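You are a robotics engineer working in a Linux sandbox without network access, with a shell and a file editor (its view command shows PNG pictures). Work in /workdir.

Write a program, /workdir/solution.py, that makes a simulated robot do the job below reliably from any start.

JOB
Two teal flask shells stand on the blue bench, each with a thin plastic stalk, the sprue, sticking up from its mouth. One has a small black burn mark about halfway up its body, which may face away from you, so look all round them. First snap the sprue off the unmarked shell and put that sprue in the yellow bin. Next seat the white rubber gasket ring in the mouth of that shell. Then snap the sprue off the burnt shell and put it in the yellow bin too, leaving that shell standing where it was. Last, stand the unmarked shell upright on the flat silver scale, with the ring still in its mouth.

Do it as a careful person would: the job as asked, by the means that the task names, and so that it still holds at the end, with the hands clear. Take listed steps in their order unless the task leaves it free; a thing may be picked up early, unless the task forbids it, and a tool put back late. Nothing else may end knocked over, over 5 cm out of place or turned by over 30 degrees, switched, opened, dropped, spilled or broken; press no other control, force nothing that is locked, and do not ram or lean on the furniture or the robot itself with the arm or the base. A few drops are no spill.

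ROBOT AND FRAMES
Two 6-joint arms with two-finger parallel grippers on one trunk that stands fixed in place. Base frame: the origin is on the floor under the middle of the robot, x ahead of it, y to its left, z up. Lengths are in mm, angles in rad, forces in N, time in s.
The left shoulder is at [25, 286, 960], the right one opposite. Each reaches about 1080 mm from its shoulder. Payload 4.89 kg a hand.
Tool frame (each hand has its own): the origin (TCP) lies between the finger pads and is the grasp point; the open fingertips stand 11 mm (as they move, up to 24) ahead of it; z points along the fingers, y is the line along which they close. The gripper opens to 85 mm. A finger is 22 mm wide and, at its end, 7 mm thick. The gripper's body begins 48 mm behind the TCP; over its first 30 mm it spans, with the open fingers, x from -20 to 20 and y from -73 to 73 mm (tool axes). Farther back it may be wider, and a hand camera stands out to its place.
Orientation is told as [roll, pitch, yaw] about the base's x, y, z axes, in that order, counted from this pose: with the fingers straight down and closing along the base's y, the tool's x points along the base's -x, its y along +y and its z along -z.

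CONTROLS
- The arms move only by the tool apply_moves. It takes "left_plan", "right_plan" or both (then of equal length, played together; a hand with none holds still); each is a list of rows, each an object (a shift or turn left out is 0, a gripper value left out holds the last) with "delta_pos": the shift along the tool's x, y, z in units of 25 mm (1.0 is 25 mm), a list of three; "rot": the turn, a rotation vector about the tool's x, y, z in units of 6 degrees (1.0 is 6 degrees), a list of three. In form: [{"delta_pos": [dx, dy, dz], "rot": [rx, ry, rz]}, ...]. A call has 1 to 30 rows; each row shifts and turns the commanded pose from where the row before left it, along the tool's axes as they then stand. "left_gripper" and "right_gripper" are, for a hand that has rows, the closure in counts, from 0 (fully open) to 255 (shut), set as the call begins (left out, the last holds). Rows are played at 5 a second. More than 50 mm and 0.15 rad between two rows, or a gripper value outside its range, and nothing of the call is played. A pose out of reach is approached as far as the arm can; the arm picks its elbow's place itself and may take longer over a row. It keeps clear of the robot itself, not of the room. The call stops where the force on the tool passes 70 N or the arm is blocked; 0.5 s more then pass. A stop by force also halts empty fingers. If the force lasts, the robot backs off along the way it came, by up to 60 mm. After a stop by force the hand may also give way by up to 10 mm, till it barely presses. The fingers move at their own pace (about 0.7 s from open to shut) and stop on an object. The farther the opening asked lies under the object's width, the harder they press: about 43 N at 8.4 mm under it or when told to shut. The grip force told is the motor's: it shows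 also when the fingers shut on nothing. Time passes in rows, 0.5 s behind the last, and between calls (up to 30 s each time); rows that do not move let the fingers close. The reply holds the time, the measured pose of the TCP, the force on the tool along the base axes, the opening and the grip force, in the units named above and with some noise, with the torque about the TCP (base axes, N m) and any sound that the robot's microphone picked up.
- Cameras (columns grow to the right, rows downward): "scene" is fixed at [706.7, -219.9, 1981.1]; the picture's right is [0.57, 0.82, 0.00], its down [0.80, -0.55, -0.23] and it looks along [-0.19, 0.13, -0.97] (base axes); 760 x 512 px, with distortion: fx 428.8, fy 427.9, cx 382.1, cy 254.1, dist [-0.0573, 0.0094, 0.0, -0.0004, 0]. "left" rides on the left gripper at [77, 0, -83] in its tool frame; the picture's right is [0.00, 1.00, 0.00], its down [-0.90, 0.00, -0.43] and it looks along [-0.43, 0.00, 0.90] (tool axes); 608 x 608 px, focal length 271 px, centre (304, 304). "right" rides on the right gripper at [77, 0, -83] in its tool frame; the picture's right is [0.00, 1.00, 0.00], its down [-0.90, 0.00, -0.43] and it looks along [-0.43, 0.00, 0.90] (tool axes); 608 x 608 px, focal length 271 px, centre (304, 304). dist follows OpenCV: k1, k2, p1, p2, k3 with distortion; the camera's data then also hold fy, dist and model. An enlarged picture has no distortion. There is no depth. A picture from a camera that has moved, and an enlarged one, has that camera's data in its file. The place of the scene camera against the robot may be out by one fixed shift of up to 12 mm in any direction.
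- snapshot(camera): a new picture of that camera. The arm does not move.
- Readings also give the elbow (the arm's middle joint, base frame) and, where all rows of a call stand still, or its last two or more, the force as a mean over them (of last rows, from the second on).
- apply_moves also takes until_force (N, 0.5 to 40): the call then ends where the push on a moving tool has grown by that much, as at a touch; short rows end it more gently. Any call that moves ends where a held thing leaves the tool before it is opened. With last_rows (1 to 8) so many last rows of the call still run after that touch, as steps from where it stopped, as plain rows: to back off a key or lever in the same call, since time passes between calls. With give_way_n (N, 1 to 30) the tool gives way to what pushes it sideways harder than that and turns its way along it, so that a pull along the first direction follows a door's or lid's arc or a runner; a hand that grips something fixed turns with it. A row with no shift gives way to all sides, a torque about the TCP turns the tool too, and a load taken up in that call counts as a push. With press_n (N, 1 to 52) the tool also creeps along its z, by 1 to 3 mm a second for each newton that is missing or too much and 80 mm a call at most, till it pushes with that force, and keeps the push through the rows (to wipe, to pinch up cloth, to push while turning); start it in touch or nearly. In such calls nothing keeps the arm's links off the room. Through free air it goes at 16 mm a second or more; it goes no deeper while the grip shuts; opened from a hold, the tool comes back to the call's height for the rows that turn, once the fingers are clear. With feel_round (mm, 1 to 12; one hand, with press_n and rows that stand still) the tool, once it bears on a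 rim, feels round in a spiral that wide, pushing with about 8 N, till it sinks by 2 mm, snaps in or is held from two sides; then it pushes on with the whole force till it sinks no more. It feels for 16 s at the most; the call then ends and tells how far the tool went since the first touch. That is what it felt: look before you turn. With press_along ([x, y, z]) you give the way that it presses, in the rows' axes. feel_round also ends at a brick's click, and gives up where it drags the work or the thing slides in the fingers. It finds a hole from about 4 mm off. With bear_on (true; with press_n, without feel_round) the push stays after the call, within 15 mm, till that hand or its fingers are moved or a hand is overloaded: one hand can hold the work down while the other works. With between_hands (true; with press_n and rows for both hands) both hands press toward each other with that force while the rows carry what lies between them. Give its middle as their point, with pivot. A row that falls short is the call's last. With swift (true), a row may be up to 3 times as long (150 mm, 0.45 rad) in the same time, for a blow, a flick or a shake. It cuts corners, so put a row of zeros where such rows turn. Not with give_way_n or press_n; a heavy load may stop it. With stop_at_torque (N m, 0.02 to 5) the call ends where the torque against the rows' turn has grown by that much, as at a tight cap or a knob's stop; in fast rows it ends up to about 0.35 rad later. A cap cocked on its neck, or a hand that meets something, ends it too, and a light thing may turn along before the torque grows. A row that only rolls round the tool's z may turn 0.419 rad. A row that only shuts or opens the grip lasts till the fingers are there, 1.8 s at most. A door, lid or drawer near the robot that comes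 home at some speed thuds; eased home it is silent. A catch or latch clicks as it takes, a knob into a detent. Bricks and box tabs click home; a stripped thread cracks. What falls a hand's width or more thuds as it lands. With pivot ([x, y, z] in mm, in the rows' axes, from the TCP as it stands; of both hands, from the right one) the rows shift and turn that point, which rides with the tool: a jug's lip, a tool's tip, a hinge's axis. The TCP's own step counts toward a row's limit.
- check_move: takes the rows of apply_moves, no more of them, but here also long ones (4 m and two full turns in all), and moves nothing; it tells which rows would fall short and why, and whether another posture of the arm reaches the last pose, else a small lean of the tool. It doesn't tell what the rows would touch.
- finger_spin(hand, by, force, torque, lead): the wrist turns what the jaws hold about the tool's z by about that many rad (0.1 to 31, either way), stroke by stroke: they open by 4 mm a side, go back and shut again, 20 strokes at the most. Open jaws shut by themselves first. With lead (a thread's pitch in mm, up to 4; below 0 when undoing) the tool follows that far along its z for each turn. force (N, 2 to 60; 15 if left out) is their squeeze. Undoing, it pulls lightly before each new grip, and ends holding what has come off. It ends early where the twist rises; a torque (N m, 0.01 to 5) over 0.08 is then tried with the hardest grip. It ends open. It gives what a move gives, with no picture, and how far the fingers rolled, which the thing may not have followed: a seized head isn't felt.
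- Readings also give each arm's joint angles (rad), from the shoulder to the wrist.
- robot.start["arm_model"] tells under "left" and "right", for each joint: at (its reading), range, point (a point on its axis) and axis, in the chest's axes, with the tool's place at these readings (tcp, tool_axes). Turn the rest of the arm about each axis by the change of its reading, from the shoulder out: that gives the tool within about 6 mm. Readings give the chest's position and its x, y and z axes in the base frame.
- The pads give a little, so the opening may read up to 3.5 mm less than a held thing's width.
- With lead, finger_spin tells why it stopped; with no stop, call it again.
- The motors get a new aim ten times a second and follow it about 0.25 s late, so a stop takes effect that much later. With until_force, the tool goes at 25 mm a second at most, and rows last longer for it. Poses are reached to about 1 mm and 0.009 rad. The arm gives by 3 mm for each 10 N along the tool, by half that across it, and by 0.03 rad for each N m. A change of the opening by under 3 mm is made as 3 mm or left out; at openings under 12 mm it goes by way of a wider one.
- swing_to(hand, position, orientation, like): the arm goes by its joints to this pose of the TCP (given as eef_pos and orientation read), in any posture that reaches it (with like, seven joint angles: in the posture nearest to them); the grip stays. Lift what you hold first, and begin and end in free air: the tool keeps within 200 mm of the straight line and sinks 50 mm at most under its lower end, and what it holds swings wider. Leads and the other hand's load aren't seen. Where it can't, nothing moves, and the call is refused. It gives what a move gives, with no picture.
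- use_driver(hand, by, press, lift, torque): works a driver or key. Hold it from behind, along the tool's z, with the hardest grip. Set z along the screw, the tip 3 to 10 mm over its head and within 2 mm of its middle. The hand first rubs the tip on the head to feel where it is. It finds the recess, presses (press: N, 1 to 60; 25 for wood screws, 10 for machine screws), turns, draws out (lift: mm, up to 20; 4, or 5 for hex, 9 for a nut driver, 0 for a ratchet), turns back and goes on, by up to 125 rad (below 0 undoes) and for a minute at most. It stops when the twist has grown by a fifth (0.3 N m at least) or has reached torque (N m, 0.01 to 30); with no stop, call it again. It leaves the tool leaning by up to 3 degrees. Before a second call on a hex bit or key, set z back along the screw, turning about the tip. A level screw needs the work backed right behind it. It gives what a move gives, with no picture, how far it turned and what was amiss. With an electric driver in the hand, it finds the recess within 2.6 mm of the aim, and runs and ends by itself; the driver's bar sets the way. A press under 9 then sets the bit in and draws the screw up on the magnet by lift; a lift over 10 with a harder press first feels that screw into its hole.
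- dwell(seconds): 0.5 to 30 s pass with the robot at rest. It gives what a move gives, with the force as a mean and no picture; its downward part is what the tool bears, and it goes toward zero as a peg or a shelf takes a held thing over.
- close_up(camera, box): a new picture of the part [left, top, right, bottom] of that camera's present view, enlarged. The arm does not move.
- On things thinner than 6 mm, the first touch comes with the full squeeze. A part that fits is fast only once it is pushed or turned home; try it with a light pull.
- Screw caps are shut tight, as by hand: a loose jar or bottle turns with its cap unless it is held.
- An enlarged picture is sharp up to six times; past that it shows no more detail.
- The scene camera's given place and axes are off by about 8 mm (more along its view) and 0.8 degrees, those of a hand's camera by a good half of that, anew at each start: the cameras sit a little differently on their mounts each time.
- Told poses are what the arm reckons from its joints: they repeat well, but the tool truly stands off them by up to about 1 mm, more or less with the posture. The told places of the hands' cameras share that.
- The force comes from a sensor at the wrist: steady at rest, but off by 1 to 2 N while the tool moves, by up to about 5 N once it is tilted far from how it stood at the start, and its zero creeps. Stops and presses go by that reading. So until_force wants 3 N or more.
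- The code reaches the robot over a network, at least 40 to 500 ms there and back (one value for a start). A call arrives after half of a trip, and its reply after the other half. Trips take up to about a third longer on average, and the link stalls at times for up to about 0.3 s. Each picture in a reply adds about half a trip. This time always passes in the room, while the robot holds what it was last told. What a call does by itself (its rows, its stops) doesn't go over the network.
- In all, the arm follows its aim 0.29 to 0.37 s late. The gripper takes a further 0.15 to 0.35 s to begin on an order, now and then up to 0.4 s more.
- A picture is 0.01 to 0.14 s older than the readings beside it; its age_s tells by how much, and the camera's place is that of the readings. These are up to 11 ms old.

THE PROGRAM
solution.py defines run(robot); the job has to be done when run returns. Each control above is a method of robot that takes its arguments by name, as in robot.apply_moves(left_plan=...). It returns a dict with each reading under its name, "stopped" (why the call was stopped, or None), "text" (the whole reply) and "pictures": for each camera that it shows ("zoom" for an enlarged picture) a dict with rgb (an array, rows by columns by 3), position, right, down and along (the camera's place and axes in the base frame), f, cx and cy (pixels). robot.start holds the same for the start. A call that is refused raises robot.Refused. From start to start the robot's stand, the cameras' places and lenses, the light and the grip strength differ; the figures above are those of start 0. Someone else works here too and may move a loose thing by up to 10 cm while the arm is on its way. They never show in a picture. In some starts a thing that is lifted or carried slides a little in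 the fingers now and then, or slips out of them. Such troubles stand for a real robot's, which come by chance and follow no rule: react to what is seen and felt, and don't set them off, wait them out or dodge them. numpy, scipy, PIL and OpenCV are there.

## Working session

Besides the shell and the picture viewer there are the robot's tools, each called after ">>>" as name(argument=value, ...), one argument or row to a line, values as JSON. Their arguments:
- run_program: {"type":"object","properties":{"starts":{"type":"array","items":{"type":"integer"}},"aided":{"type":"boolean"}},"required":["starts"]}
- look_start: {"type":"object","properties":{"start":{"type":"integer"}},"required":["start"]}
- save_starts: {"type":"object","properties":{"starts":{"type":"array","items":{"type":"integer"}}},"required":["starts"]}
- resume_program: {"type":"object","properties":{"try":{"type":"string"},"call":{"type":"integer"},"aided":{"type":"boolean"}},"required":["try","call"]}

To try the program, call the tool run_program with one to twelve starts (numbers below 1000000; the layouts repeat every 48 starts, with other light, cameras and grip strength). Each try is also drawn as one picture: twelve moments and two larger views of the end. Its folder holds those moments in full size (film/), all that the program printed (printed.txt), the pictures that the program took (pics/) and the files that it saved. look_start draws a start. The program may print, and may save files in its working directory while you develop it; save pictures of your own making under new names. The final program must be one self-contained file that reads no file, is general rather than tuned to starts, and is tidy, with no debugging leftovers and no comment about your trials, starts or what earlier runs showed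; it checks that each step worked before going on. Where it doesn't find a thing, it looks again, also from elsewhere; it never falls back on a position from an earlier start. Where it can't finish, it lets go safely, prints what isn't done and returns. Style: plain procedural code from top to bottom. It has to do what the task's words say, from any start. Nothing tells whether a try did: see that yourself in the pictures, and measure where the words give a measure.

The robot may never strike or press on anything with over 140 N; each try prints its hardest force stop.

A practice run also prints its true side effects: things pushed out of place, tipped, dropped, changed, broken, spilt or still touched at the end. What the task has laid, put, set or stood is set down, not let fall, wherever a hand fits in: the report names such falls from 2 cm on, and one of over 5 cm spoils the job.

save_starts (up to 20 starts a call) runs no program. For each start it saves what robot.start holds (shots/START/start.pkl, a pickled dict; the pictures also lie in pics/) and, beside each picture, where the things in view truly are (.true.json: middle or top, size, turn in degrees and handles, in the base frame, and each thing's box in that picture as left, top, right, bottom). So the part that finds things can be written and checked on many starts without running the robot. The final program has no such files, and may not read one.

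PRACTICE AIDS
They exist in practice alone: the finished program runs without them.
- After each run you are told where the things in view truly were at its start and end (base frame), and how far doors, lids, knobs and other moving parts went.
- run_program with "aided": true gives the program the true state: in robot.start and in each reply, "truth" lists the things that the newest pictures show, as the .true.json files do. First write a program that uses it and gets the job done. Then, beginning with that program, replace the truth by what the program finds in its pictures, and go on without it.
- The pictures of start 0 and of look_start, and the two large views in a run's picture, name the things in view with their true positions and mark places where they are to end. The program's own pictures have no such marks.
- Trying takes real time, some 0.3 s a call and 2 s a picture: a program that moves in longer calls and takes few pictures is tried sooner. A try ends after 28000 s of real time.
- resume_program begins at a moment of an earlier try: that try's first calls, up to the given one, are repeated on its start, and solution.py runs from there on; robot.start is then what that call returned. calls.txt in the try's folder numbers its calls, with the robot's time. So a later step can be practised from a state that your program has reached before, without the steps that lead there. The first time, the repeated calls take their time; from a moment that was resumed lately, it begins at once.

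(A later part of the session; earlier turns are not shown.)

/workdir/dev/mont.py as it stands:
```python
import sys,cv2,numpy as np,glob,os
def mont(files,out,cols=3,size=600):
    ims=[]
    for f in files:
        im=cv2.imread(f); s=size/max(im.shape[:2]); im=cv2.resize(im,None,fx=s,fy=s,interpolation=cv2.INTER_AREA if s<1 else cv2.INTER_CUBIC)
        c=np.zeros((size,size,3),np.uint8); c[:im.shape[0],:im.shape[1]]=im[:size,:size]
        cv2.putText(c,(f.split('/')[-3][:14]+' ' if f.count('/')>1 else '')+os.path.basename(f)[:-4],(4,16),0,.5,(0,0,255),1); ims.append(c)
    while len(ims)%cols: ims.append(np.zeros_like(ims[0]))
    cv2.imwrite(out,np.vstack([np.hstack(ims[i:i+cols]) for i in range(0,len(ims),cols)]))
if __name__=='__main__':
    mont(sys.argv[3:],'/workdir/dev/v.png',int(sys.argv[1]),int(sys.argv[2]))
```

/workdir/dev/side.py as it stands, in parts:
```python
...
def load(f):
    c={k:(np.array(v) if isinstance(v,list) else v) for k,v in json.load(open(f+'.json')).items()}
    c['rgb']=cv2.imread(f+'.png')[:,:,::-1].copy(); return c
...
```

View /workdir/dev/v.png

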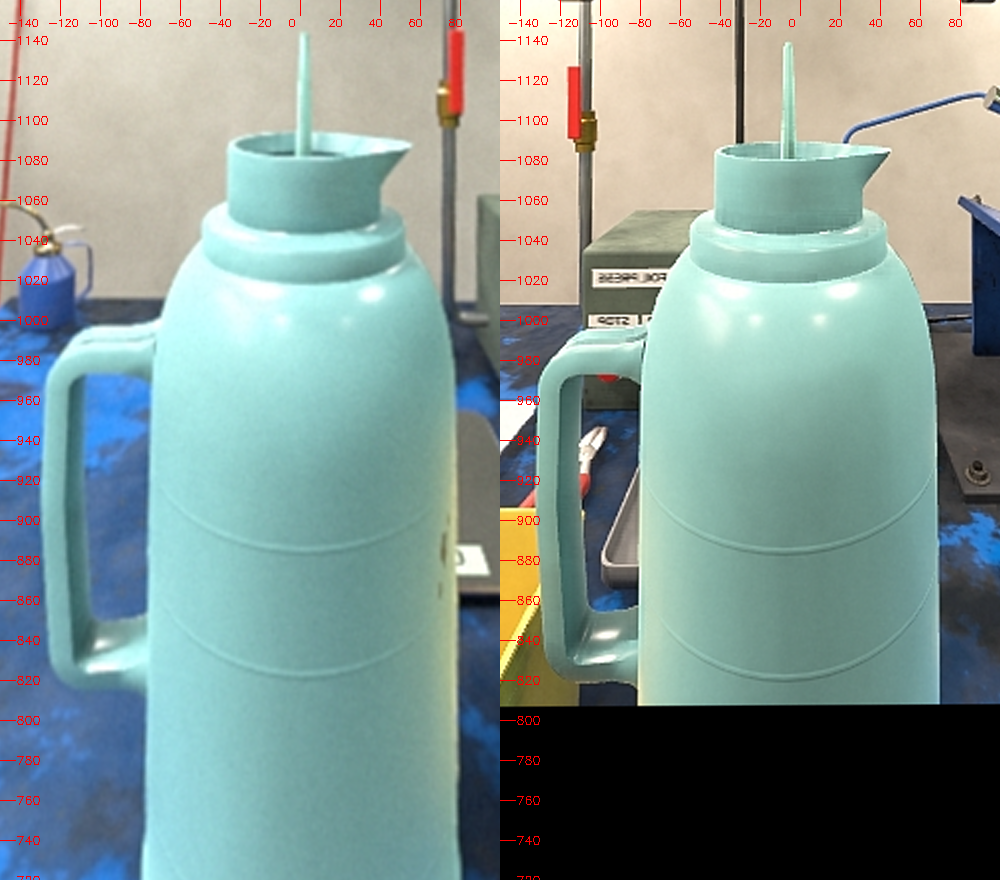

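View /workdir/runs/005_start0/film.png

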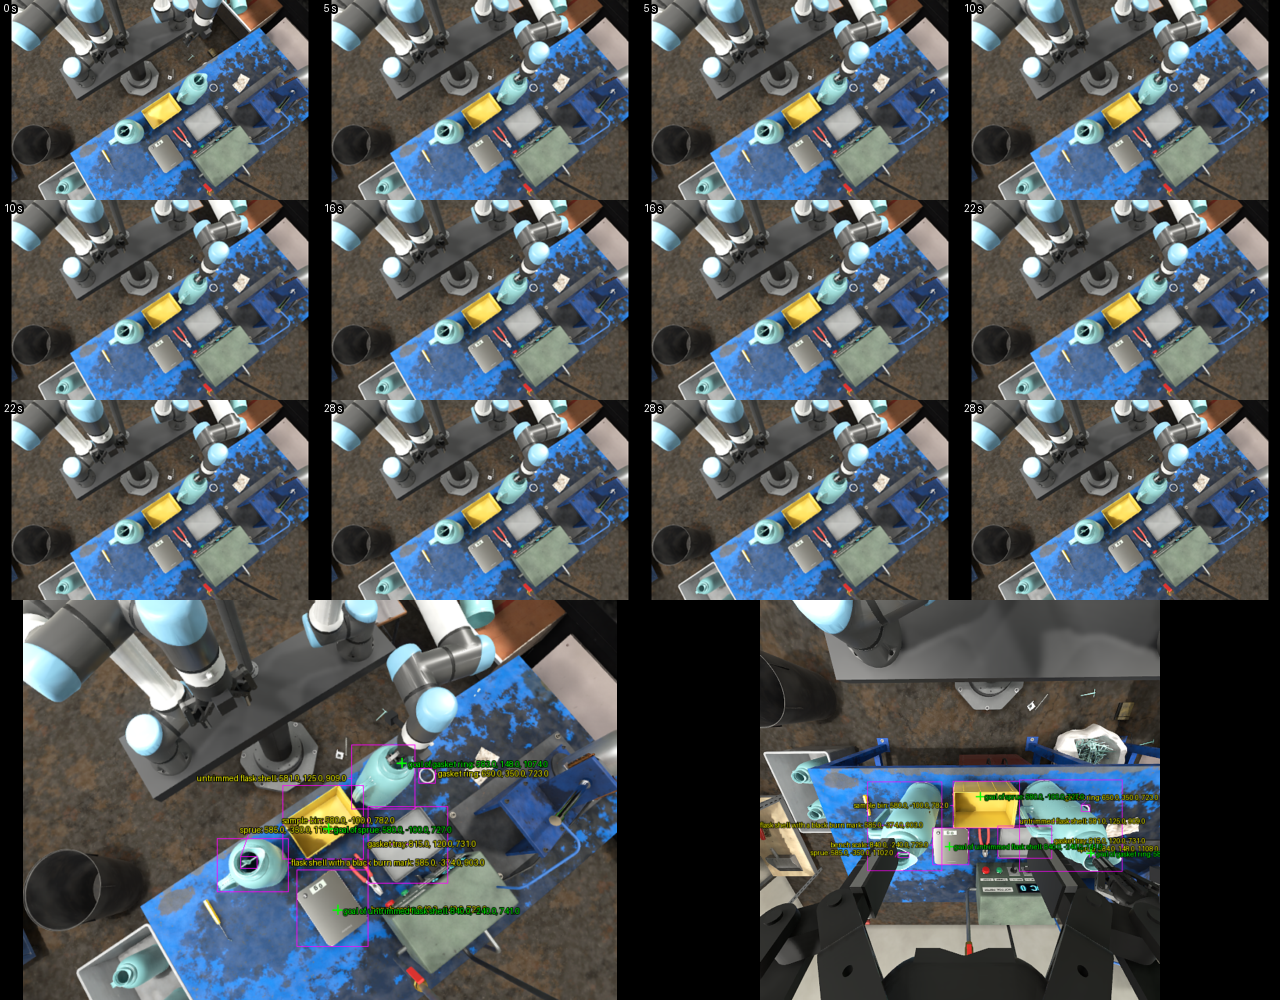

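```bash
cd /workdir; cat > dev/kin.py <<'EOF'
import numpy as np,pickle
from scipy.spatial.transform import Rotation as Rot
st=pickle.load(open('/workdir/shots/0/start.pkl','rb'))
AM=st['arm_model']; CH=np.array([0,0,960.])
J=[0,1,3,4,5,6]
def rod(a,t):
    K=np.array([[0,-a[2],a[1]],[a[2],0,-a[0]],[-a[1],a[0],0]])
    return np.eye(3)+np.sin(t)*K+(1-np.cos(t))*K@K
def fk(h,q):
    m=AM[h];R=np.eye(3);t=CH.copy();P=[];A=[]
    for j in J:
        a=np.array(m['axis'][j]);a=a/np.linalg.norm(a);p=np.array(m['point'][j])
        P.append(R@p+t);A.append(R@a)
        Q=rod(a,q[j]-m['at'][j]); t=t+R@(p-Q@p);R=R@Q
    return R@np.array(m['tcp'])+t,R@np.array(m['tool_axes']).T,np.array(P),np.array(A)
def ik(h,p,R,q,it=60):
    q=np.array(q,float);rg=np.array(AM[h]['range'])
    for _ in range(it):
        x,Rx,P,A=fk(h,q)
        e=np.r_[(np.array(p)-x)/300,Rot.from_matrix(R@Rx.T).as_rotvec()]
        if np.linalg.norm(e)<1e-4:break
        Jm=np.vstack([np.cross(A,x-P).T/300,A.T])
        d=Jm.T@np.linalg.solve(Jm@Jm.T+1e-3*np.eye(6),e)
        d*=min(1,.3/np.abs(d).max())
        q[J]+=d;q=np.clip(q,rg[:,0],rg[:,1])
    return q,np.linalg.norm(e)*300
def aim(head,tilt,flip=False):
    # fingers lean by tilt (deg) from straight down toward heading (deg); camera on the under side unless flip
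    R=Rot.from_euler('z',head,degrees=True).as_matrix()@Rot.from_euler('y',-tilt,degrees=True).as_matrix()@np.diag([-1.,1,-1])
    return R@np.diag([-1.,-1,1]) if flip else R
def path(h,p,R,q=None,n=15):
    q=np.array(AM[h]['at'] if q is None else q);x,Rx,_,_=fk(h,q)
    rv=Rot.from_matrix(Rx.T@R).as_rotvec();worst=0
    for i in range(1,n+1):
        q,e=ik(h,x+(np.array(p)-x)*i/n,Rx@Rot.from_rotvec(rv*i/n).as_matrix(),q);worst=max(worst,e)
    return q,e
def rep(tag,h,p,R,q=None):
    q,e=path(h,p,R,q);x,_,P,A=fk(h,q)
    print(f'{tag:28s} e={e:5.1f} q={np.round(q[J],2)} elbow={P[2].round()} w1={P[3].round()} w2={P[4].round()}')
    return q
np.set_printoptions(suppress=True,linewidth=200)
EOF
cd dev; python3 -c "
from kin import *
print(fk('left',[0.599, -0.272, 0.0, 2.363, 3.115, 2.089, 0.298])[0])
for x,y in ((585,150),(635,250),(585,-350),(635,-250),(635,-350)):
    for t in (45,60,75):
        rep(f'R handle {x},{y} t{t}','right',[x,y-120,960],aim(90,t))
    for t in (30,45,60):
        rep(f'R neck {x},{y} t{t}','right',[x,y,1072],aim(90,t))
    for t in (0,30,45,60):
        hd=np.degrees(np.arctan2(y-286,x-25))
        rep(f'L sprue {x},{y} t{t} h{hd:.0f}','left',[x,y,1120],aim(hd,t))
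for x,y in ((840,-240),(890,-140)):
    for t in (0,15,30,45):
        rep(f'R scale {x},{y} t{t}','right',[x,y,1100],aim(10,t))
"
```

```text
[ 429.91249063  150.37092    1150.57745031]
R handle 585,150 t45         e=  0.0 q=[ 0.26  0.42  1.81  2.49  0.82 -1.21] elbow=[ 226. -368. 1348.] w1=[ 524. -289. 1106.] w2=[ 491. -166. 1106.]
R handle 585,150 t60         e=  0.0 q=[ 0.2   0.49  1.9   2.71  0.56 -1.19] elbow=[ 254. -374. 1335.] w1=[ 517. -323. 1049.] w2=[ 492. -198. 1049.]
R handle 585,150 t75         e=  0.0 q=[ 0.15  0.63  1.93  3.08  0.3  -1.04] elbow=[ 308. -375. 1302.] w1=[ 518. -342.  973.] w2=[ 499. -217.  973.]
R neck 585,150 t30           e=  0.0 q=[ 0.51  0.49  1.3   2.06  1.12 -0.99] elbow=[ 229. -317. 1336.] w1=[ 563. -129. 1254.] w2=[ 501.  -18. 1254.]
R neck 585,150 t45           e=  0.0 q=[ 0.45  0.46  1.48  2.34  0.88 -0.98] elbow=[ 226. -333. 1342.] w1=[ 557. -175. 1204.] w2=[ 502.  -61. 1204.]
R neck 585,150 t60           e=  0.0 q=[ 0.39  0.49  1.61  2.68  0.64 -0.88] elbow=[ 242. -337. 1335.] w1=[ 556. -209. 1138.] w2=[ 508.  -91. 1138.]
L sprue 585,150 t0 h-14      e=  0.0 q=[0.25 0.2  1.41 1.61 1.57 0.01] elbow=[ 139.  393. 1377.] w1=[ 519.  298. 1362.] w2=[ 488.  174. 1362.]
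L sprue 585,150 t30 h-14     e=  0.0 q=[ 0.25 -0.02  1.87  2.37  1.58  0.01] elbow=[  49.  416. 1385.] w1=[ 415.  323. 1280.] w2=[ 383.  200. 1280.]
L sprue 585,150 t45 h-14     e=  0.0 q=[ 0.25 -0.05  2.06  2.79  1.58  0.01] elbow=[  37.  419. 1384.] w1=[ 382.  331. 1220.] w2=[ 350.  208. 1220.]
L sprue 585,150 t60 h-14     e=  0.0 q=[ 0.25 -0.    2.2   3.25  1.58  0.01] elbow=[  57.  413. 1385.] w1=[ 364.  335. 1154.] w2=[ 333.  212. 1154.]
R handle 635,250 t45         e=  0.0 q=[ 0.39  0.63  1.5   2.49  0.86 -1.05] elbow=[ 289. -319. 1304.] w1=[ 596. -194. 1096.] w2=[ 548.  -76. 1096.]
R handle 635,250 t60         e=  0.0 q=[ 0.33  0.69  1.59  2.8   0.61 -0.97] elbow=[ 314. -325. 1288.] w1=[ 594. -228. 1032.] w2=[ 553. -108. 1032.]
R handle 635,250 t75         e=  0.0 q=[ 0.3   0.84  1.58  3.25  0.39 -0.7 ] elbow=[ 361. -321. 1244.] w1=[ 608. -245.  949.] w2=[ 571. -124.  949.]
R neck 635,250 t30           e=  0.0 q=[ 0.59  0.77  0.83  1.92  1.14 -0.91] elbow=[ 302. -248. 1264.] w1=[ 627.  -29. 1251.] w2=[ 556.   76. 1251.]
R neck 635,250 t45           e=  0.0 q=[ 0.54  0.71  1.08  2.26  0.92 -0.87] elbow=[ 295. -272. 1282.] w1=[ 624.  -76. 1198.] w2=[ 559.   33. 1198.]
R neck 635,250 t60           e=  0.0 q=[ 0.49  0.73  1.22  2.64  0.7  -0.75] elbow=[ 307. -280. 1276.] w1=[ 627. -108. 1130.] w2=[ 567.    4. 1130.]
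L sprue 635,250 t0 h-3       e=  0.0 q=[0.06 0.22 1.38 1.6  1.57 0.  ] elbow=[ 152.  407. 1375.] w1=[ 543.  383. 1362.] w2=[ 535.  256. 1362.]
L sprue 635,250 t30 h-3      e=  0.0 q=[ 0.06 -0.    1.84  2.37  1.57  0.  ] elbow=[  59.  413. 1385.] w1=[ 436.  389. 1280.] w2=[ 428.  263. 1280.]
L sprue 635,250 t45 h-3      e=  0.0 q=[ 0.06 -0.03  2.03  2.79  1.57  0.  ] elbow=[  47.  414. 1385.] w1=[ 402.  391. 1220.] w2=[ 394.  265. 1220.]
L sprue 635,250 t60 h-3      e=  0.0 q=[0.06 0.02 2.18 3.25 1.58 0.  ] elbow=[  68.  412. 1385.] w1=[ 384.  392. 1154.] w2=[ 376.  266. 1154.]
R handle 585,-350 t45        e=  0.0 q=[-0.64  0.29  1.77  1.53  0.97 -2.38] elbow=[ 162. -487. 1367.] w1=[ 440. -692. 1182.] w2=[ 516. -590. 1182.]
R handle 585,-350 t60        e=  0.0 q=[-0.69  0.4   1.7   1.26  0.84 -2.6 ] elbow=[ 191. -519. 1352.] w1=[ 452. -735. 1155.] w2=[ 533. -637. 1155.]
R handle 585,-350 t75        e=  0.0 q=[-0.72  0.53  1.61  0.96  0.76 -2.86] elbow=[ 225. -556. 1327.] w1=[ 473. -774. 1115.] w2=[ 557. -679. 1115.]
R neck 585,-350 t30          e=  0.0 q=[-0.35  0.07  1.72  1.59  1.08 -1.97] elbow=[  90. -423. 1384.] w1=[ 449. -556. 1301.] w2=[ 493. -437. 1301.]
R neck 585,-350 t45          e=  0.0 q=[-0.44  0.11  1.72  1.42  0.88 -2.16] elbow=[ 105. -434. 1382.] w1=[ 448. -596. 1283.] w2=[ 502. -482. 1283.]
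R neck 585,-350 t60          e=  0.0 q=[-0.51  0.18  1.7   1.18  0.71 -2.41] elbow=[ 131. -451. 1378.] w1=[ 456. -633. 1257.] w2=[ 518. -522. 1257.]
L sprue 585,-350 t0 h-49     e=979.3 q=[ 0.66  0.06  2.59 -1.15  1.38  0.31] elbow=[  76.  399. 1384.] w1=[ 221.  286. 1038.] w2=[ 143.  186. 1038.]
L sprue 585,-350 t30 h-49    e=  0.0 q=[ 0.82  0.87  0.58  1.98  1.56 -0.02] elbow=[ 275.  177. 1234.] w1=[ 540. -109. 1280.] w2=[ 446. -196. 1280.]
L sprue 585,-350 t45 h-49    e=  0.0 q=[ 0.82  0.75  0.94  2.48  1.55 -0.02] elbow=[ 253.  202. 1270.] w1=[ 517.  -83. 1220.] w2=[ 424. -170. 1220.]
L sprue 585,-350 t60 h-49    e=  0.0 q=[ 0.82  0.74  1.13  2.92  1.55 -0.01] elbow=[ 251.  204. 1273.] w1=[ 505.  -70. 1154.] w2=[ 412. -156. 1154.]
R handle 635,-250 t45        e=  0.0 q=[-0.44  0.33  1.75  1.68  0.88 -2.16] elbow=[ 188. -472. 1362.] w1=[ 498. -617. 1170.] w2=[ 552. -502. 1170.]
R handle 635,-250 t60        e=  0.0 q=[-0.5   0.41  1.71  1.43  0.71 -2.4 ] elbow=[ 213. -495. 1349.] w1=[ 507. -654. 1145.] w2=[ 567. -543. 1145.]
R handle 635,-250 t75        e=  0.0 q=[-0.53  0.53  1.62  1.07  0.59 -2.73] elbow=[ 248. -523. 1327.] w1=[ 530. -689. 1111.] w2=[ 595. -580. 1111.]
R neck 635,-250 t30          e=  0.0 q=[-0.15  0.19  1.61  1.71  1.05 -1.74] elbow=[ 140. -425. 1377.] w1=[ 518. -482. 1290.] w2=[ 537. -356. 1290.]
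R neck 635,-250 t45          e=  0.0 q=[-0.24  0.2   1.65  1.63  0.81 -1.9 ] elbow=[ 145. -433. 1376.] w1=[ 511. -522. 1266.] w2=[ 540. -398. 1266.]
R neck 635,-250 t60          e=  0.0 q=[-0.3   0.25  1.67  1.44  0.6  -2.13] elbow=[ 161. -444. 1372.] w1=[ 512. -554. 1239.] w2=[ 550. -433. 1239.]
L sprue 635,-250 t0 h-41     e=986.3 q=[ 0.76  0.    2.65 -1.15  1.58 -0.15] elbow=[  56.  414. 1385.] w1=[ 189.  287. 1039.] w2=[ 102.  195. 1039.]
L sprue 635,-250 t30 h-41    e=  0.0 q=[ 0.71  0.7   0.89  2.11  1.56 -0.01] elbow=[ 263.  237. 1286.] w1=[ 561.  -17. 1280.] w2=[ 478. -114. 1280.]
L sprue 635,-250 t45 h-41    e=  0.0 q=[ 0.71  0.62  1.17  2.57  1.56 -0.01] elbow=[ 244.  254. 1305.] w1=[ 535.    5. 1220.] w2=[ 453.  -91. 1220.]
L sprue 635,-250 t60 h-41    e=  0.0 q=[ 0.71  0.63  1.33  3.01  1.56 -0.01] elbow=[ 246.  252. 1304.] w1=[ 522.   17. 1154.] w2=[ 439.  -79. 1154.]
R handle 635,-350 t45        e=  0.0 q=[-0.59  0.39  1.64  1.52  0.94 -2.33] elbow=[ 199. -504. 1353.] w1=[ 492. -698. 1180.] w2=[ 562. -593. 1180.]
R handle 635,-350 t60        e=  0.0 q=[-0.64  0.49  1.56  1.25  0.8  -2.55] elbow=[ 225. -533. 1335.] w1=[ 503. -740. 1153.] w2=[ 579. -638. 1153.]
R handle 635,-350 t75        e=  0.0 q=[-0.67  0.62  1.47  0.92  0.71 -2.83] elbow=[ 257. -567. 1307.] w1=[ 525. -779. 1114.] w2=[ 604. -679. 1114.]
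R neck 635,-350 t30          e=  0.0 q=[-0.32  0.19  1.58  1.59  1.08 -1.94] elbow=[ 137. -438. 1378.] w1=[ 501. -560. 1300.] w2=[ 542. -440. 1300.]
R neck 635,-350 t45          e=  0.0 q=[-0.41  0.23  1.59  1.44  0.86 -2.12] elbow=[ 150. -451. 1374.] w1=[ 499. -601. 1280.] w2=[ 550. -484. 1280.]
R neck 635,-350 t60          e=  0.0 q=[-0.47  0.29  1.57  1.2   0.69 -2.36] elbow=[ 172. -469. 1367.] w1=[ 507. -637. 1254.] w2=[ 565. -524. 1254.]
L sprue 635,-350 t0 h-46     e=924.0 q=[ 0.41  0.11  2.47 -1.15  0.86  0.58] elbow=[ 100.  395. 1382.] w1=[ 290.  311. 1050.] w2=[ 239.  195. 1050.]
L sprue 635,-350 t30 h-46    e=  0.0 q=[ 0.79  1.03  0.27  1.83  1.56 -0.02] elbow=[ 313.  156. 1177.] w1=[ 580. -112. 1280.] w2=[ 490. -201. 1280.]
L sprue 635,-350 t45 h-46    e=  0.0 q=[ 0.79  0.84  0.78  2.41  1.56 -0.01] elbow=[ 280.  190. 1242.] w1=[ 556.  -87. 1220.] w2=[ 467. -176. 1220.]
L sprue 635,-350 t60 h-46    e=  0.0 q=[ 0.78  0.82  0.99  2.86  1.55 -0.01] elbow=[ 275.  195. 1250.] w1=[ 544.  -73. 1154.] w2=[ 454. -163. 1154.]
R scale 840,-240 t0          e=  0.0 q=[ 0.06  0.81  0.53  1.34  1.57 -0.12] elbow=[ 366. -395. 1253.] w1=[ 748. -373. 1342.] w2=[ 740. -246. 1342.]
R scale 840,-240 t15         e=  0.0 q=[ 0.05  0.59  0.99  1.84  1.54 -0.12] elbow=[ 297. -401. 1313.] w1=[ 688. -382. 1308.] w2=[ 682. -256. 1308.]
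R scale 840,-240 t30         e=  0.0 q=[ 0.04  0.48  1.29  2.29  1.5  -0.12] elbow=[ 255. -406. 1337.] w1=[ 639. -391. 1260.] w2=[ 634. -264. 1260.]
R scale 840,-240 t45         e=  0.0 q=[ 0.03  0.44  1.51  2.73  1.47 -0.11] elbow=[ 240. -408. 1345.] w1=[ 604. -399. 1201.] w2=[ 600. -272. 1201.]
R scale 890,-140 t0          e=940.1 q=[ 0.17  0.11  2.57 -1.15  1.59  0.02] elbow=[ 107. -405. 1382.] w1=[ 277. -375. 1031.] w2=[ 255. -250. 1031.]
R scale 890,-140 t15         e=  0.0 q=[ 0.17  0.85  0.54  1.66  1.57 -0.  ] elbow=[ 375. -358. 1239.] w1=[ 755. -292. 1308.] w2=[ 733. -167. 1308.]
R scale 890,-140 t30         e=  0.0 q=[ 0.17  0.68  0.97  2.17  1.57 -0.  ] elbow=[ 322. -368. 1290.] w1=[ 707. -301. 1260.] w2=[ 686. -176. 1260.]
R scale 890,-140 t45         e=  0.0 q=[ 0.17  0.62  1.23  2.63  1.57 -0.  ] elbow=[ 302. -371. 1306.] w1=[ 673. -307. 1200.] w2=[ 652. -182. 1200.]
```

```bash
cd /workdir; cat > dev/lib0.py <<'EOF'
import numpy as np, cv2, pickle
from scipy.spatial.transform import Rotation as Rot
R0=np.diag([-1.,1.,-1.])
S={};CMD={}
def note(r):
    for k,v in r.items():
        if k!='pictures': S[k]=v
    return r
def pose(h):
    return np.array(S[h+'_eef_pos'],float), Rot.from_euler('xyz',S[h+'_orientation']).as_matrix()@R0
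def sync(*hs):
    for h in hs or ('left','right'): CMD[h]=pose(h)
def rpy(R): return Rot.from_matrix(R@R0.T).as_euler('xyz').tolist()
def aim(head,tilt,flip=False):
    R=Rot.from_euler('z',head,degrees=True).as_matrix()@Rot.from_euler('y',-tilt,degrees=True).as_matrix()@R0
    return R@np.diag([-1.,-1,1]) if flip else R
def rows(p0,Ra,p1,Rb,step=40,rstep=.13,n=None):
    rv=Rot.from_matrix(Ra.T@Rb).as_rotvec(); d=np.array(p1,float)-p0
    if n is None: n=max(1,int(np.ceil(np.linalg.norm(d)/step)),int(np.ceil(np.linalg.norm(rv)/rstep)))
    out=[]
    for i in range(n):
        R=Ra@Rot.from_rotvec(rv*i/n).as_matrix()
        out.append({'delta_pos':(R.T@d/n/25).tolist(),'rot':(rv/n/np.radians(6)).tolist()})
    return out
def go(robot,h,p,R=None,step=40,rstep=.13,grip=None,hold=0,**kw):
    p0,Ra=CMD[h]
    if R is None:R=Ra
    pl=rows(p0,Ra,p,R,step,rstep)+[{'delta_pos':[0,0,0],'rot':[0,0,0]}]*hold
    CMD[h]=(np.array(p,float),R)
    for i in range(0,len(pl),30):
        a={h+'_plan':pl[i:i+30]}
        if grip is not None:a[h+'_gripper']=grip
        r=note(robot.apply_moves(**a,**kw))
        ex=extra(r)
        if ex: print('   >>',ex)
        if r['stopped']: print('STOP',r['stopped']);sync(h);break
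    return r
def extra(r): return [l for l in r['text'].split('\n') if not l.startswith(('left_','right_','left joints','right joints','chest','t:'))]
def grip(robot,h,c,n=1):
    r=note(robot.apply_moves(**{h+'_plan':[{'delta_pos':[0,0,0],'rot':[0,0,0]}]*n,h+'_gripper':int(c)}))
    if extra(r): print('   >>',extra(r))
    return r
def show(h,tag=''):
    print(tag,h[0],'t',S['t'],S[h+'_eef_pos'],S[h+'_orientation'],'F',S[h+'_ft_force'],'T',S[h+'_wrist_torque'],'w',S[h+'_gripper_width'],S[h+'_grip_force'])
def proj(c,P):
    d=np.array(P,float)-c['position']
    z=d@c['along']
    return np.stack([c['cx']+c['f']*(d@c['right'])/z,c['cy']+c['f']*(d@c['down'])/z],-1)
def zoom(robot,h,c,P,half):
    u,v=proj(c,P)
    return robot.close_up(camera=h,box=[int(u-half),int(v-half),int(u+half),int(v+half)])
def truth(r,name): return [t for t in r['truth'] if t['name'].startswith(name)]
def tr(r,names=('untri','sprue','gasket r')):
    print('   ',[(t['name'][:5],t.get('centre'),t.get('yaw'),t.get('tilt'),t.get('foot_top_z',t.get('top_z'))) for t in r.get('truth',[]) if t['name'].startswith(names)])
def turn(p,R,piv,axis,deg):
    Q=Rot.from_rotvec(np.array(axis,float)*np.radians(deg)).as_matrix()
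    return np.array(piv)+Q@(np.array(p,float)-piv),Q@R
EOF
cat > dev/e3.py <<'EOF'
def run(robot):
    note(robot.start);sync()
    L,R='left','right'
    Rr=aim(90,45); pr=np.array([585,150-116,968.])
    go(robot,R,pr-Rr[:,2]*200+[0,0,50],Rr,grip=60)
    go(robot,R,pr-Rr[:,2]*80,Rr); robot.snapshot(camera=R)
    go(robot,R,pr,Rr,step=20); show(R)
    grip(robot,R,255); show(R,'gripped'); tr(robot.snapshot(camera=R))
    Rl=aim(0,45); pl=np.array([585,150,1120.])
    go(robot,L,pl-Rl[:,2]*70,Rl,grip=150)
    go(robot,L,pl,Rl,step=20); show(L); robot.snapshot(camera=L)
    grip(robot,L,255); show(L,'gripped'); show(R)
    for a in (3,6,9,12,16,20,25,30):
        go(robot,L,*turn(pl,Rl,[585,150,1064],[0,1,0],-a),hold=2); show(L,f'bend{a}'); show(R,'     ')
        if a in(9,20,30): tr(robot.snapshot(camera=L))
EOF
cat dev/lib0.py dev/e3.py > solution.py
```

```text
(no output)
```

>>> run_program(
  starts=[0],
  aided=true,
)

```text
start 0: the program ran to its end; ended at 29 s after 21 calls; force stops 0; side effects: shell is still touched; shell is still touched; shell/sprue is still touched; picture: runs/006_start0/film.png
truly, at the start (base frame, mm): untrimmed flask shell middle [585.0, 126.0, 903.0], turned -90.0 degrees; sprue middle [585.0, 150.0, 1102.0], turned -90.0 degrees; sample bin middle [580.0, -100.0, 782.0], turned 0.0 degrees; gasket ring middle [650.0, 350.0, 723.0]; shell top [585.0, 150.0, 1067.0], turned -90.0 degrees; flask shell with a black burn mark middle [585.0, -374.0, 903.0], turned -90.0 degrees; sprue middle [585.0, -350.0, 1102.0], turned -90.0 degrees; bench scale middle [840.0, -240.0, 729.0], turned -90.0 degrees
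truly, at the end (base frame, mm): untrimmed flask shell middle [585.0, 126.0, 903.0], turned -90.0 degrees; sprue middle [566.0, 151.0, 1097.0], turned -90.0 degrees; sample bin middle [580.0, -100.0, 782.0], turned 0.0 degrees; gasket ring middle [650.0, 350.0, 723.0]; shell top [585.0, 150.0, 1067.0], turned -90.0 degrees; flask shell with a black burn mark middle [588.0, -377.0, 904.0], turned -91.0 degrees; sprue middle [590.0, -355.0, 1103.0], turned -91.0 degrees; bench scale middle [840.0, -240.0, 729.0], turned -90.0 degrees; gasket tray middle [815.0, 120.0, 731.0], turned -90.0 degrees; pliers middle [822.0, -83.0, 728.0], turned 5.0 degrees; dwell switch of the foil press middle [934.0, 65.0, 785.0], turned to 0.0 degrees (shut 0.0, open 90.0); stamp button of the foil press middle [938.0, -5.0, 785.0], slid to -0.0 (shut 0.0, open 6.0); heat switch of the foil press middle [934.0, 135.0, 785.0], turned to 90.0 degrees (shut 0.0, open 90.0); stop button of the foil press middle [938.0, -70.0, 785.0], slid to -0.0 (shut 0.0, open 6.0); power switch of the foil press middle [934.0, 205.0, 785.0], turned to 90.0 degrees (shut 0.0, open 90.0); bench scale tare button middle [754.0, -295.0, 739.0], slid to -0.0 (shut 0.0, open 2.0)
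truly, parts that move: stamp button of the foil press slides from 0 (shut) to 6 (open) mm: -0 at the start, -0 to -0 on the way, -0 at the end; bench scale tare button slides from 0 (shut) to 2 (open) mm: -0 at the start, -0 to -0 on the way, -0 at the end; stop button of the foil press slides from 0 (shut) to 6 (open) mm: -0 at the start, -0 to -0 on the way, -0 at the end; dwell switch of the foil press turns from 0 (shut) to 90 (open) degrees: 0 at the start, 0 to 0 on the way, 0 at the end; heat switch of the foil press turns from 0 (shut) to 90 (open) degrees: 90 at the start, 90 to 90 on the way, 90 at the end; power switch of the foil press turns from 0 (shut) to 90 (open) degrees: 90 at the start, 90 to 90 on the way, 90 at the end
3.3] T [0.03, 0.1, 0.0] w 6.4 41.6
      r t 17.3 [584.6, 34.4, 967.7] [-0.003, -0.784, 1.576] F [-2.4, 0.0, 0.4] T [0.25, -0.28, -0.29] w 26.0 42.7
bend6 l t 18.7 [579.4, 150.1, 1122.1] [-0.007, -0.892, 0.007] F [3.4, -0.8, 3.1] T [-0.02, 0.01, -0.05] w 6.4 40.4
      r t 18.7 [584.7, 34.4, 967.7] [-0.002, -0.784, 1.574] F [-2.7, -1.5, 1.2] T [0.02, -0.1, -0.02] w 26.0 43.0
bend9 l t 20.2 [576.7, 150.4, 1121.5] [-0.012, -0.943, 0.01] F [4.6, -1.6, 3.9] T [-0.06, 0.1, -0.07] w 6.4 40.8
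      r t 20.2 [584.6, 34.5, 967.7] [-0.003, -0.784, 1.576] F [-3.1, -1.1, 1.6] T [0.03, -0.11, -0.01] w 26.0 42.8
    [('untri', [585.0, 126.0, 903.0], -90.0, 0, [720.0, 1085.0]), ('sprue', [579.0, 151.0, 1103.0], -90.0, 9, [1064.0, 1143.0]), ('gaske', [650.0, 350.0, 723.0], None, None, 727.0), ('sprue', [590.0, -355.0, 1103.0], -91.0, 1, [1063.0, 1143.0])]
bend12 l t 22.1 [573.6, 150.1, 1120.8] [-0.009, -0.998, 0.009] F [4.6, -0.6, 2.1] T [-0.06, -0.03, -0.09] w 6.4 41.5
      r t 22.1 [584.4, 34.6, 967.8] [-0.005, -0.783, 1.578] F [-3.2, -0.1, 1.1] T [0.22, -0.24, -0.17] w 26.0 43.0
bend16 l t 23.5 [570.5, 150.1, 1119.8] [-0.014, -1.07, 0.012] F [4.4, -1.4, 3.3] T [-0.02, -0.01, -0.03] w 6.4 41.7
      r t 23.5 [584.6, 34.5, 967.7] [-0.003, -0.784, 1.576] F [-2.6, -0.2, 0.8] T [0.24, -0.21, -0.22] w 26.0 42.5
bend20 l t 25.0 [565.8, 150.4, 1116.0] [-0.007, -1.132, 0.007] F [2.4, 0.2, -1.9] T [0.03, -0.04, -0.06] w 6.4 40.9
      r t 25.0 [584.6, 34.4, 967.7] [-0.002, -0.784, 1.574] F [-2.9, -1.2, 0.6] T [0.21, -0.21, -0.2] w 26.0 42.8
    [('untri', [585.0, 126.0, 903.0], -90.0, 0, [720.0, 1085.0]), ('sprue', [572.0, 151.0, 1099.0], -90.0, 20, [1060.0, 1137.0]), ('gaske', [650.0, 350.0, 723.0], None, None, 727.0), ('sprue', [590.0, -355.0, 1103.0], -91.0, 1, [1063.0, 1143.0])]
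bend25 l t 26.9 [561.1, 150.4, 1114.3] [0.012, -1.22, -0.012] F [3.0, 0.0, -2.9] T [0.01, -0.19, -0.03] w 6.4 41.1
      r t 26.9 [584.6, 34.4, 967.7] [-0.002, -0.784, 1.574] F [-2.5, -0.9, 0.7] T [0.19, -0.19, -0.25] w 26.0 42.8
bend30 l t 28.3 [557.4, 150.4, 1112.8] [-0.004, -1.307, 0.002] F [3.0, 0.0, -2.9] T [0.01, -0.23, -0.05] w 6.4 40.7
      r t 28.3 [584.6, 34.4, 967.7] [-0.002, -0.784, 1.574] F [-2.3, -0.7, 0.4] T [0.29, -0.17, -0.31] w 26.0 42.9
    [('untri', [585.0, 126.0, 903.0], -90.0, 0, [720.0, 1085.0]), ('sprue', [566.0, 151.0, 1097.0], -90.0, 30, [1061.0, 1132.0]), ('gaske', [650.0, 350.0, 723.0], None, None, 727.0), ('sprue', [590.0, -355.0, 1103.0], -91.0, 1, [1063.0, 1143.0])]
```

```bash
cd /workdir; D=$(ls -d runs/* | tail -1); head -18 $D/printed.txt | cut -c1-230; cat $D/calls.txt | head -14; python3 dev/mont.py 3 450 $(ls $D/pics/*.png | grep -v 000_)
```

```text
   >> ['the right forearm leant on something, up to 29 N']
 r t 7.5 [584.7, 34.5, 967.8] [-0.002, -0.784, 1.574] F [-2.2, -1.3, 0.5] T [0.18, -0.21, -0.24] w 65.1 0.1
gripped r t 9.4 [584.7, 34.3, 967.7] [-0.003, -0.784, 1.574] F [-2.1, -1.4, 0.5] T [0.3, -0.24, -0.21] w 26.0 42.6
    [('untri', [585.0, 126.0, 903.0], -90.0, 0, [720.0, 1085.0]), ('sprue', [585.0, 150.0, 1102.0], -90.0, 0, [1062.0, 1141.0]), ('gaske', [650.0, 350.0, 723.0], None, None, 727.0), ('sprue', [590.0, -356.0, 1103.0], -90.0, 1, [10
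 l t 13.7 [584.5, 150.3, 1120.3] [0.0, -0.782, 0.002] F [1.5, -0.5, -0.9] T [0.06, 0.09, 0.02] w 35.6 0.0
gripped l t 15.8 [585.4, 149.8, 1120.2] [-0.002, -0.782, 0.002] F [1.4, -1.2, -1.3] T [0.0, 0.03, -0.01] w 6.4 41.5
 r t 15.8 [584.7, 34.4, 967.7] [-0.002, -0.784, 1.574] F [-2.0, -0.4, 0.8] T [0.18, -0.2, -0.25] w 26.0 42.8
   >> ['heard: pop']
bend3 l t 17.3 [581.9, 150.2, 1122.0] [-0.002, -0.84, 0.002] F [3.4, -1.2, 3.3] T [0.03, 0.1, 0.0] w 6.4 41.6
      r t 17.3 [584.6, 34.4, 967.7] [-0.003, -0.784, 1.576] F [-2.4, 0.0, 0.4] T [0.25, -0.28, -0.29] w 26.0 42.7
bend6 l t 18.7 [579.4, 150.1, 1122.1] [-0.007, -0.892, 0.007] F [3.4, -0.8, 3.1] T [-0.02, 0.01, -0.05] w 6.4 40.4
      r t 18.7 [584.7, 34.4, 967.7] [-0.002, -0.784, 1.574] F [-2.7, -1.5, 1.2] T [0.02, -0.1, -0.02] w 26.0 43.0
bend9 l t 20.2 [576.7, 150.4, 1121.5] [-0.012, -0.943, 0.01] F [4.6, -1.6, 3.9] T [-0.06, 0.1, -0.07] w 6.4 40.8
      r t 20.2 [584.6, 34.5, 967.7] [-0.003, -0.784, 1.576] F [-3.1, -1.1, 1.6] T [0.03, -0.11, -0.01] w 26.0 42.8
    [('untri', [585.0, 126.0, 903.0], -90.0, 0, [720.0, 1085.0]), ('sprue', [579.0, 151.0, 1103.0], -90.0, 9, [1064.0, 1143.0]), ('gaske', [650.0, 350.0, 723.0], None, None, 727.0), ('sprue', [590.0, -355.0, 1103.0], -91.0, 1, [10
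bend12 l t 22.1 [573.6, 150.1, 1120.8] [-0.009, -0.998, 0.009] F [4.6, -0.6, 2.1] T [-0.06, -0.03, -0.09] w 6.4 41.5
      r t 22.1 [584.4, 34.6, 967.8] [-0.005, -0.783, 1.578] F [-3.2, -0.1, 1.1] T [0.22, -0.24, -0.17] w 26.0 43.0
bend16 l t 23.5 [570.5, 150.1, 1119.8] [-0.014, -1.07, 0.012] F [4.4, -1.4, 3.3] T [-0.02, -0.01, -0.03] w 6.4 41.7
1 3.8 s apply_moves
2 5.5 s apply_moves
3 5.7 s snapshot
4 7.5 s apply_moves
5 9.4 s apply_moves
6 9.7 s snapshot
7 12.1 s apply_moves
8 13.7 s apply_moves
9 14.0 s snapshot
10 15.8 s apply_moves
11 17.3 s apply_moves
12 18.7 s apply_moves
13 20.2 s apply_moves
14 20.5 s snapshot
```

View /workdir/dev/v.png

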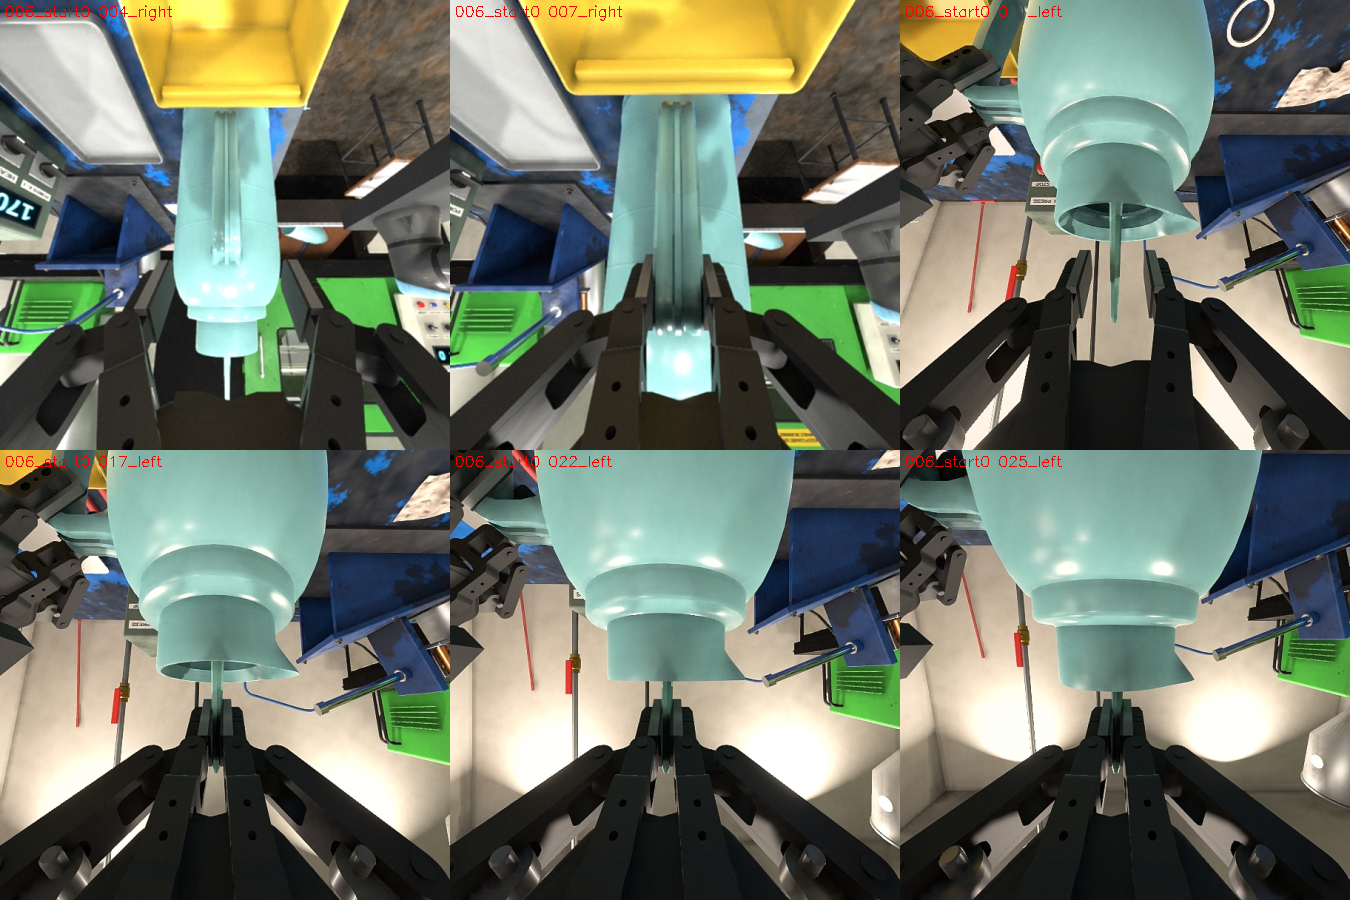

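```bash
cd /workdir; cat > dev/e4.py <<'EOF'
def run(robot):
    note(robot.start);sync()
    L,R='left','right'
    for h,y,press,tilt in ((L,150,4,30),(R,-350,0,30)):
        Rl=aim(0,tilt); pl=np.array([585,y,1118.])
        go(robot,h,[480,y,1260],Rl,grip=150)
        go(robot,h,pl-Rl[:,2]*70,Rl,grip=150)
        go(robot,h,pl,Rl,step=20); show(h)
        grip(robot,h,255); show(h,'gripped')
        pl[2]-=press
        go(robot,h,pl,Rl,hold=3); show(h,'press')
        for a in (.7,1.4,2.1,2.8,3.5,5,7,10):
            r=go(robot,h,*turn(pl,Rl,[585,y,1064-press],[0,1,0],-a),hold=3); show(h,f'bend{a}')
            if 'pop' in r['text']: break
        tr(robot.snapshot(camera=h),('untri','sprue','flask'))
        p,Q=CMD[h]
        go(robot,h,p+[0,0,10],hold=3); show(h,'lift')
        go(robot,h,p+[0,0,50],hold=3); show(h,'lift')
        tr(robot.snapshot(camera=h),('untri','sprue','flask'))
EOF
cat dev/lib0.py dev/e4.py > solution.py
```

```text
(no output)
```

>>> run_program(
  starts=[0],
  aided=true,
)

```text
start 0: the program ran to its end; ended at 49 s after 32 calls; force stops 0; side effects: shell/sprue is still touched; shell/sprue is still touched; picture: runs/007_start0/film.png
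truly, at the start (base frame, mm): untrimmed flask shell middle [585.0, 126.0, 903.0], turned -90.0 degrees; sprue middle [585.0, 150.0, 1102.0], turned -90.0 degrees; sample bin middle [580.0, -100.0, 782.0], turned 0.0 degrees; gasket ring middle [650.0, 350.0, 723.0]; shell top [585.0, 150.0, 1067.0], turned -90.0 degrees; flask shell with a black burn mark middle [585.0, -374.0, 903.0], turned -90.0 degrees; sprue middle [585.0, -350.0, 1102.0], turned -90.0 degrees; bench scale middle [840.0, -240.0, 729.0], turned -90.0 degrees
truly, at the end (base frame, mm): untrimmed flask shell middle [584.0, 127.0, 948.0], turned -90.0 degrees; sprue middle [579.0, 150.0, 1147.0], turned -90.0 degrees; sample bin middle [580.0, -100.0, 782.0], turned 0.0 degrees; gasket ring middle [650.0, 350.0, 723.0]; shell top [580.0, 150.0, 1112.0], turned -90.0 degrees; flask shell with a black burn mark middle [585.0, -373.0, 903.0], turned -90.0 degrees; sprue middle [582.0, -350.0, 1152.0], turned -90.0 degrees; bench scale middle [840.0, -240.0, 729.0], turned -90.0 degrees
truly, parts that move: bench scale tare button slides from 0 (shut) to 2 (open) mm: -0 at the start, -0 to -0 on the way, -0 at the end
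26.0, 903.0], -90.0, 1, [720.0, 1087.0]), ('sprue', [580.0, 150.0, 1102.0], -90.0, 1, [1063.0, 1142.0]), ('flask', [585.0, -374.0, 903.0], -90.0, 0, [720.0, 1085.0]), ('sprue', [585.0, -350.0, 1102.0], -90.0, 0, [1062.0, 1141.0])]
lift l t 23.7 [575.8, 149.7, 1121.4] [0.003, -0.698, -0.002] F [1.5, -0.3, -3.7] T [0.09, 0.1, 0.0] w 6.8 41.2
lift l t 25.4 [575.3, 149.8, 1162.6] [0.003, -0.698, -0.002] F [1.5, -0.3, -4.2] T [0.1, 0.05, 0.01] w 6.8 41.8
    [('untri', [584.0, 127.0, 948.0], -90.0, 2, [763.0, 1133.0]), ('sprue', [579.0, 150.0, 1147.0], -90.0, 2, [1107.0, 1186.0]), ('flask', [585.0, -374.0, 903.0], -90.0, 0, [720.0, 1085.0]), ('sprue', [585.0, -350.0, 1102.0], -90.0, 0, [1062.0, 1141.0])]
 r t 31.0 [584.5, -349.5, 1118.2] [-0.001, -0.521, 0.002] F [-0.9, 0.3, 0.0] T [-0.07, -0.12, -0.03] w 35.2 0.0
gripped r t 32.8 [584.9, -349.8, 1117.9] [0.0, -0.521, 0.002] F [-0.8, 0.0, 0.1] T [-0.05, -0.11, -0.01] w 6.8 41.4
press r t 34.5 [584.9, -349.8, 1117.9] [0.0, -0.521, 0.002] F [-0.7, 0.1, 0.3] T [-0.06, -0.09, -0.01] w 6.8 41.7
bend0.7 r t 36.2 [584.4, -349.9, 1118.0] [0.001, -0.527, 0.0] F [-0.9, 0.0, 0.6] T [-0.04, 0.13, -0.01] w 6.8 41.7
bend1.4 r t 37.9 [583.2, -349.3, 1118.3] [-0.002, -0.536, 0.002] F [-1.0, -0.4, 1.6] T [0.03, 0.26, 0.02] w 6.8 41.8
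bend2.1 r t 39.6 [582.8, -349.4, 1118.3] [0.002, -0.551, 0.002] F [-1.1, -0.4, 0.7] T [-0.05, 0.24, 0.03] w 6.8 41.8
bend2.8 r t 41.2 [582.7, -349.3, 1118.3] [0.0, -0.558, 0.002] F [-1.0, 0.1, 0.4] T [0.0, 0.27, -0.01] w 6.8 41.2
bend3.5 r t 42.9 [581.7, -349.2, 1118.3] [-0.002, -0.572, 0.003] F [-1.0, 0.2, 1.1] T [0.02, 0.3, -0.03] w 6.8 41.5
   >> ['heard: pop']
bend5 r t 44.6 [581.0, -349.2, 1119.9] [0.0, -0.611, 0.003] F [0.2, 0.1, 3.7] T [-0.02, -0.09, -0.01] w 6.8 41.7
    [('untri', [584.0, 127.0, 948.0], -90.0, 1, [763.0, 1133.0]), ('sprue', [579.0, 150.0, 1147.0], -90.0, 1, [1107.0, 1186.0]), ('flask', [585.0, -374.0, 903.0], -90.0, 0, [720.0, 1085.0]), ('sprue', [582.0, -349.0, 1104.0], -90.0, 3, [1064.0, 1143.0])]
lift r t 46.6 [579.9, -349.7, 1127.4] [0.0, -0.607, 0.004] F [-0.6, 0.0, -0.5] T [-0.01, -0.1, -0.01] w 6.8 41.0
lift r t 48.3 [580.3, -349.9, 1168.0] [0.0, -0.607, 0.004] F [-1.1, 0.0, -0.4] T [-0.04, -0.18, -0.02] w 6.8 41.1
    [('untri', [584.0, 127.0, 948.0], -90.0, 1, [763.0, 1133.0]), ('sprue', [579.0, 150.0, 1147.0], -90.0, 1, [1107.0, 1186.0]), ('flask', [585.0, -373.0, 903.0], -90.0, 0, [720.0, 1085.0]), ('sprue', [582.0, -350.0, 1152.0], -90.0, 3, [1112.0, 1191.0])]
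```

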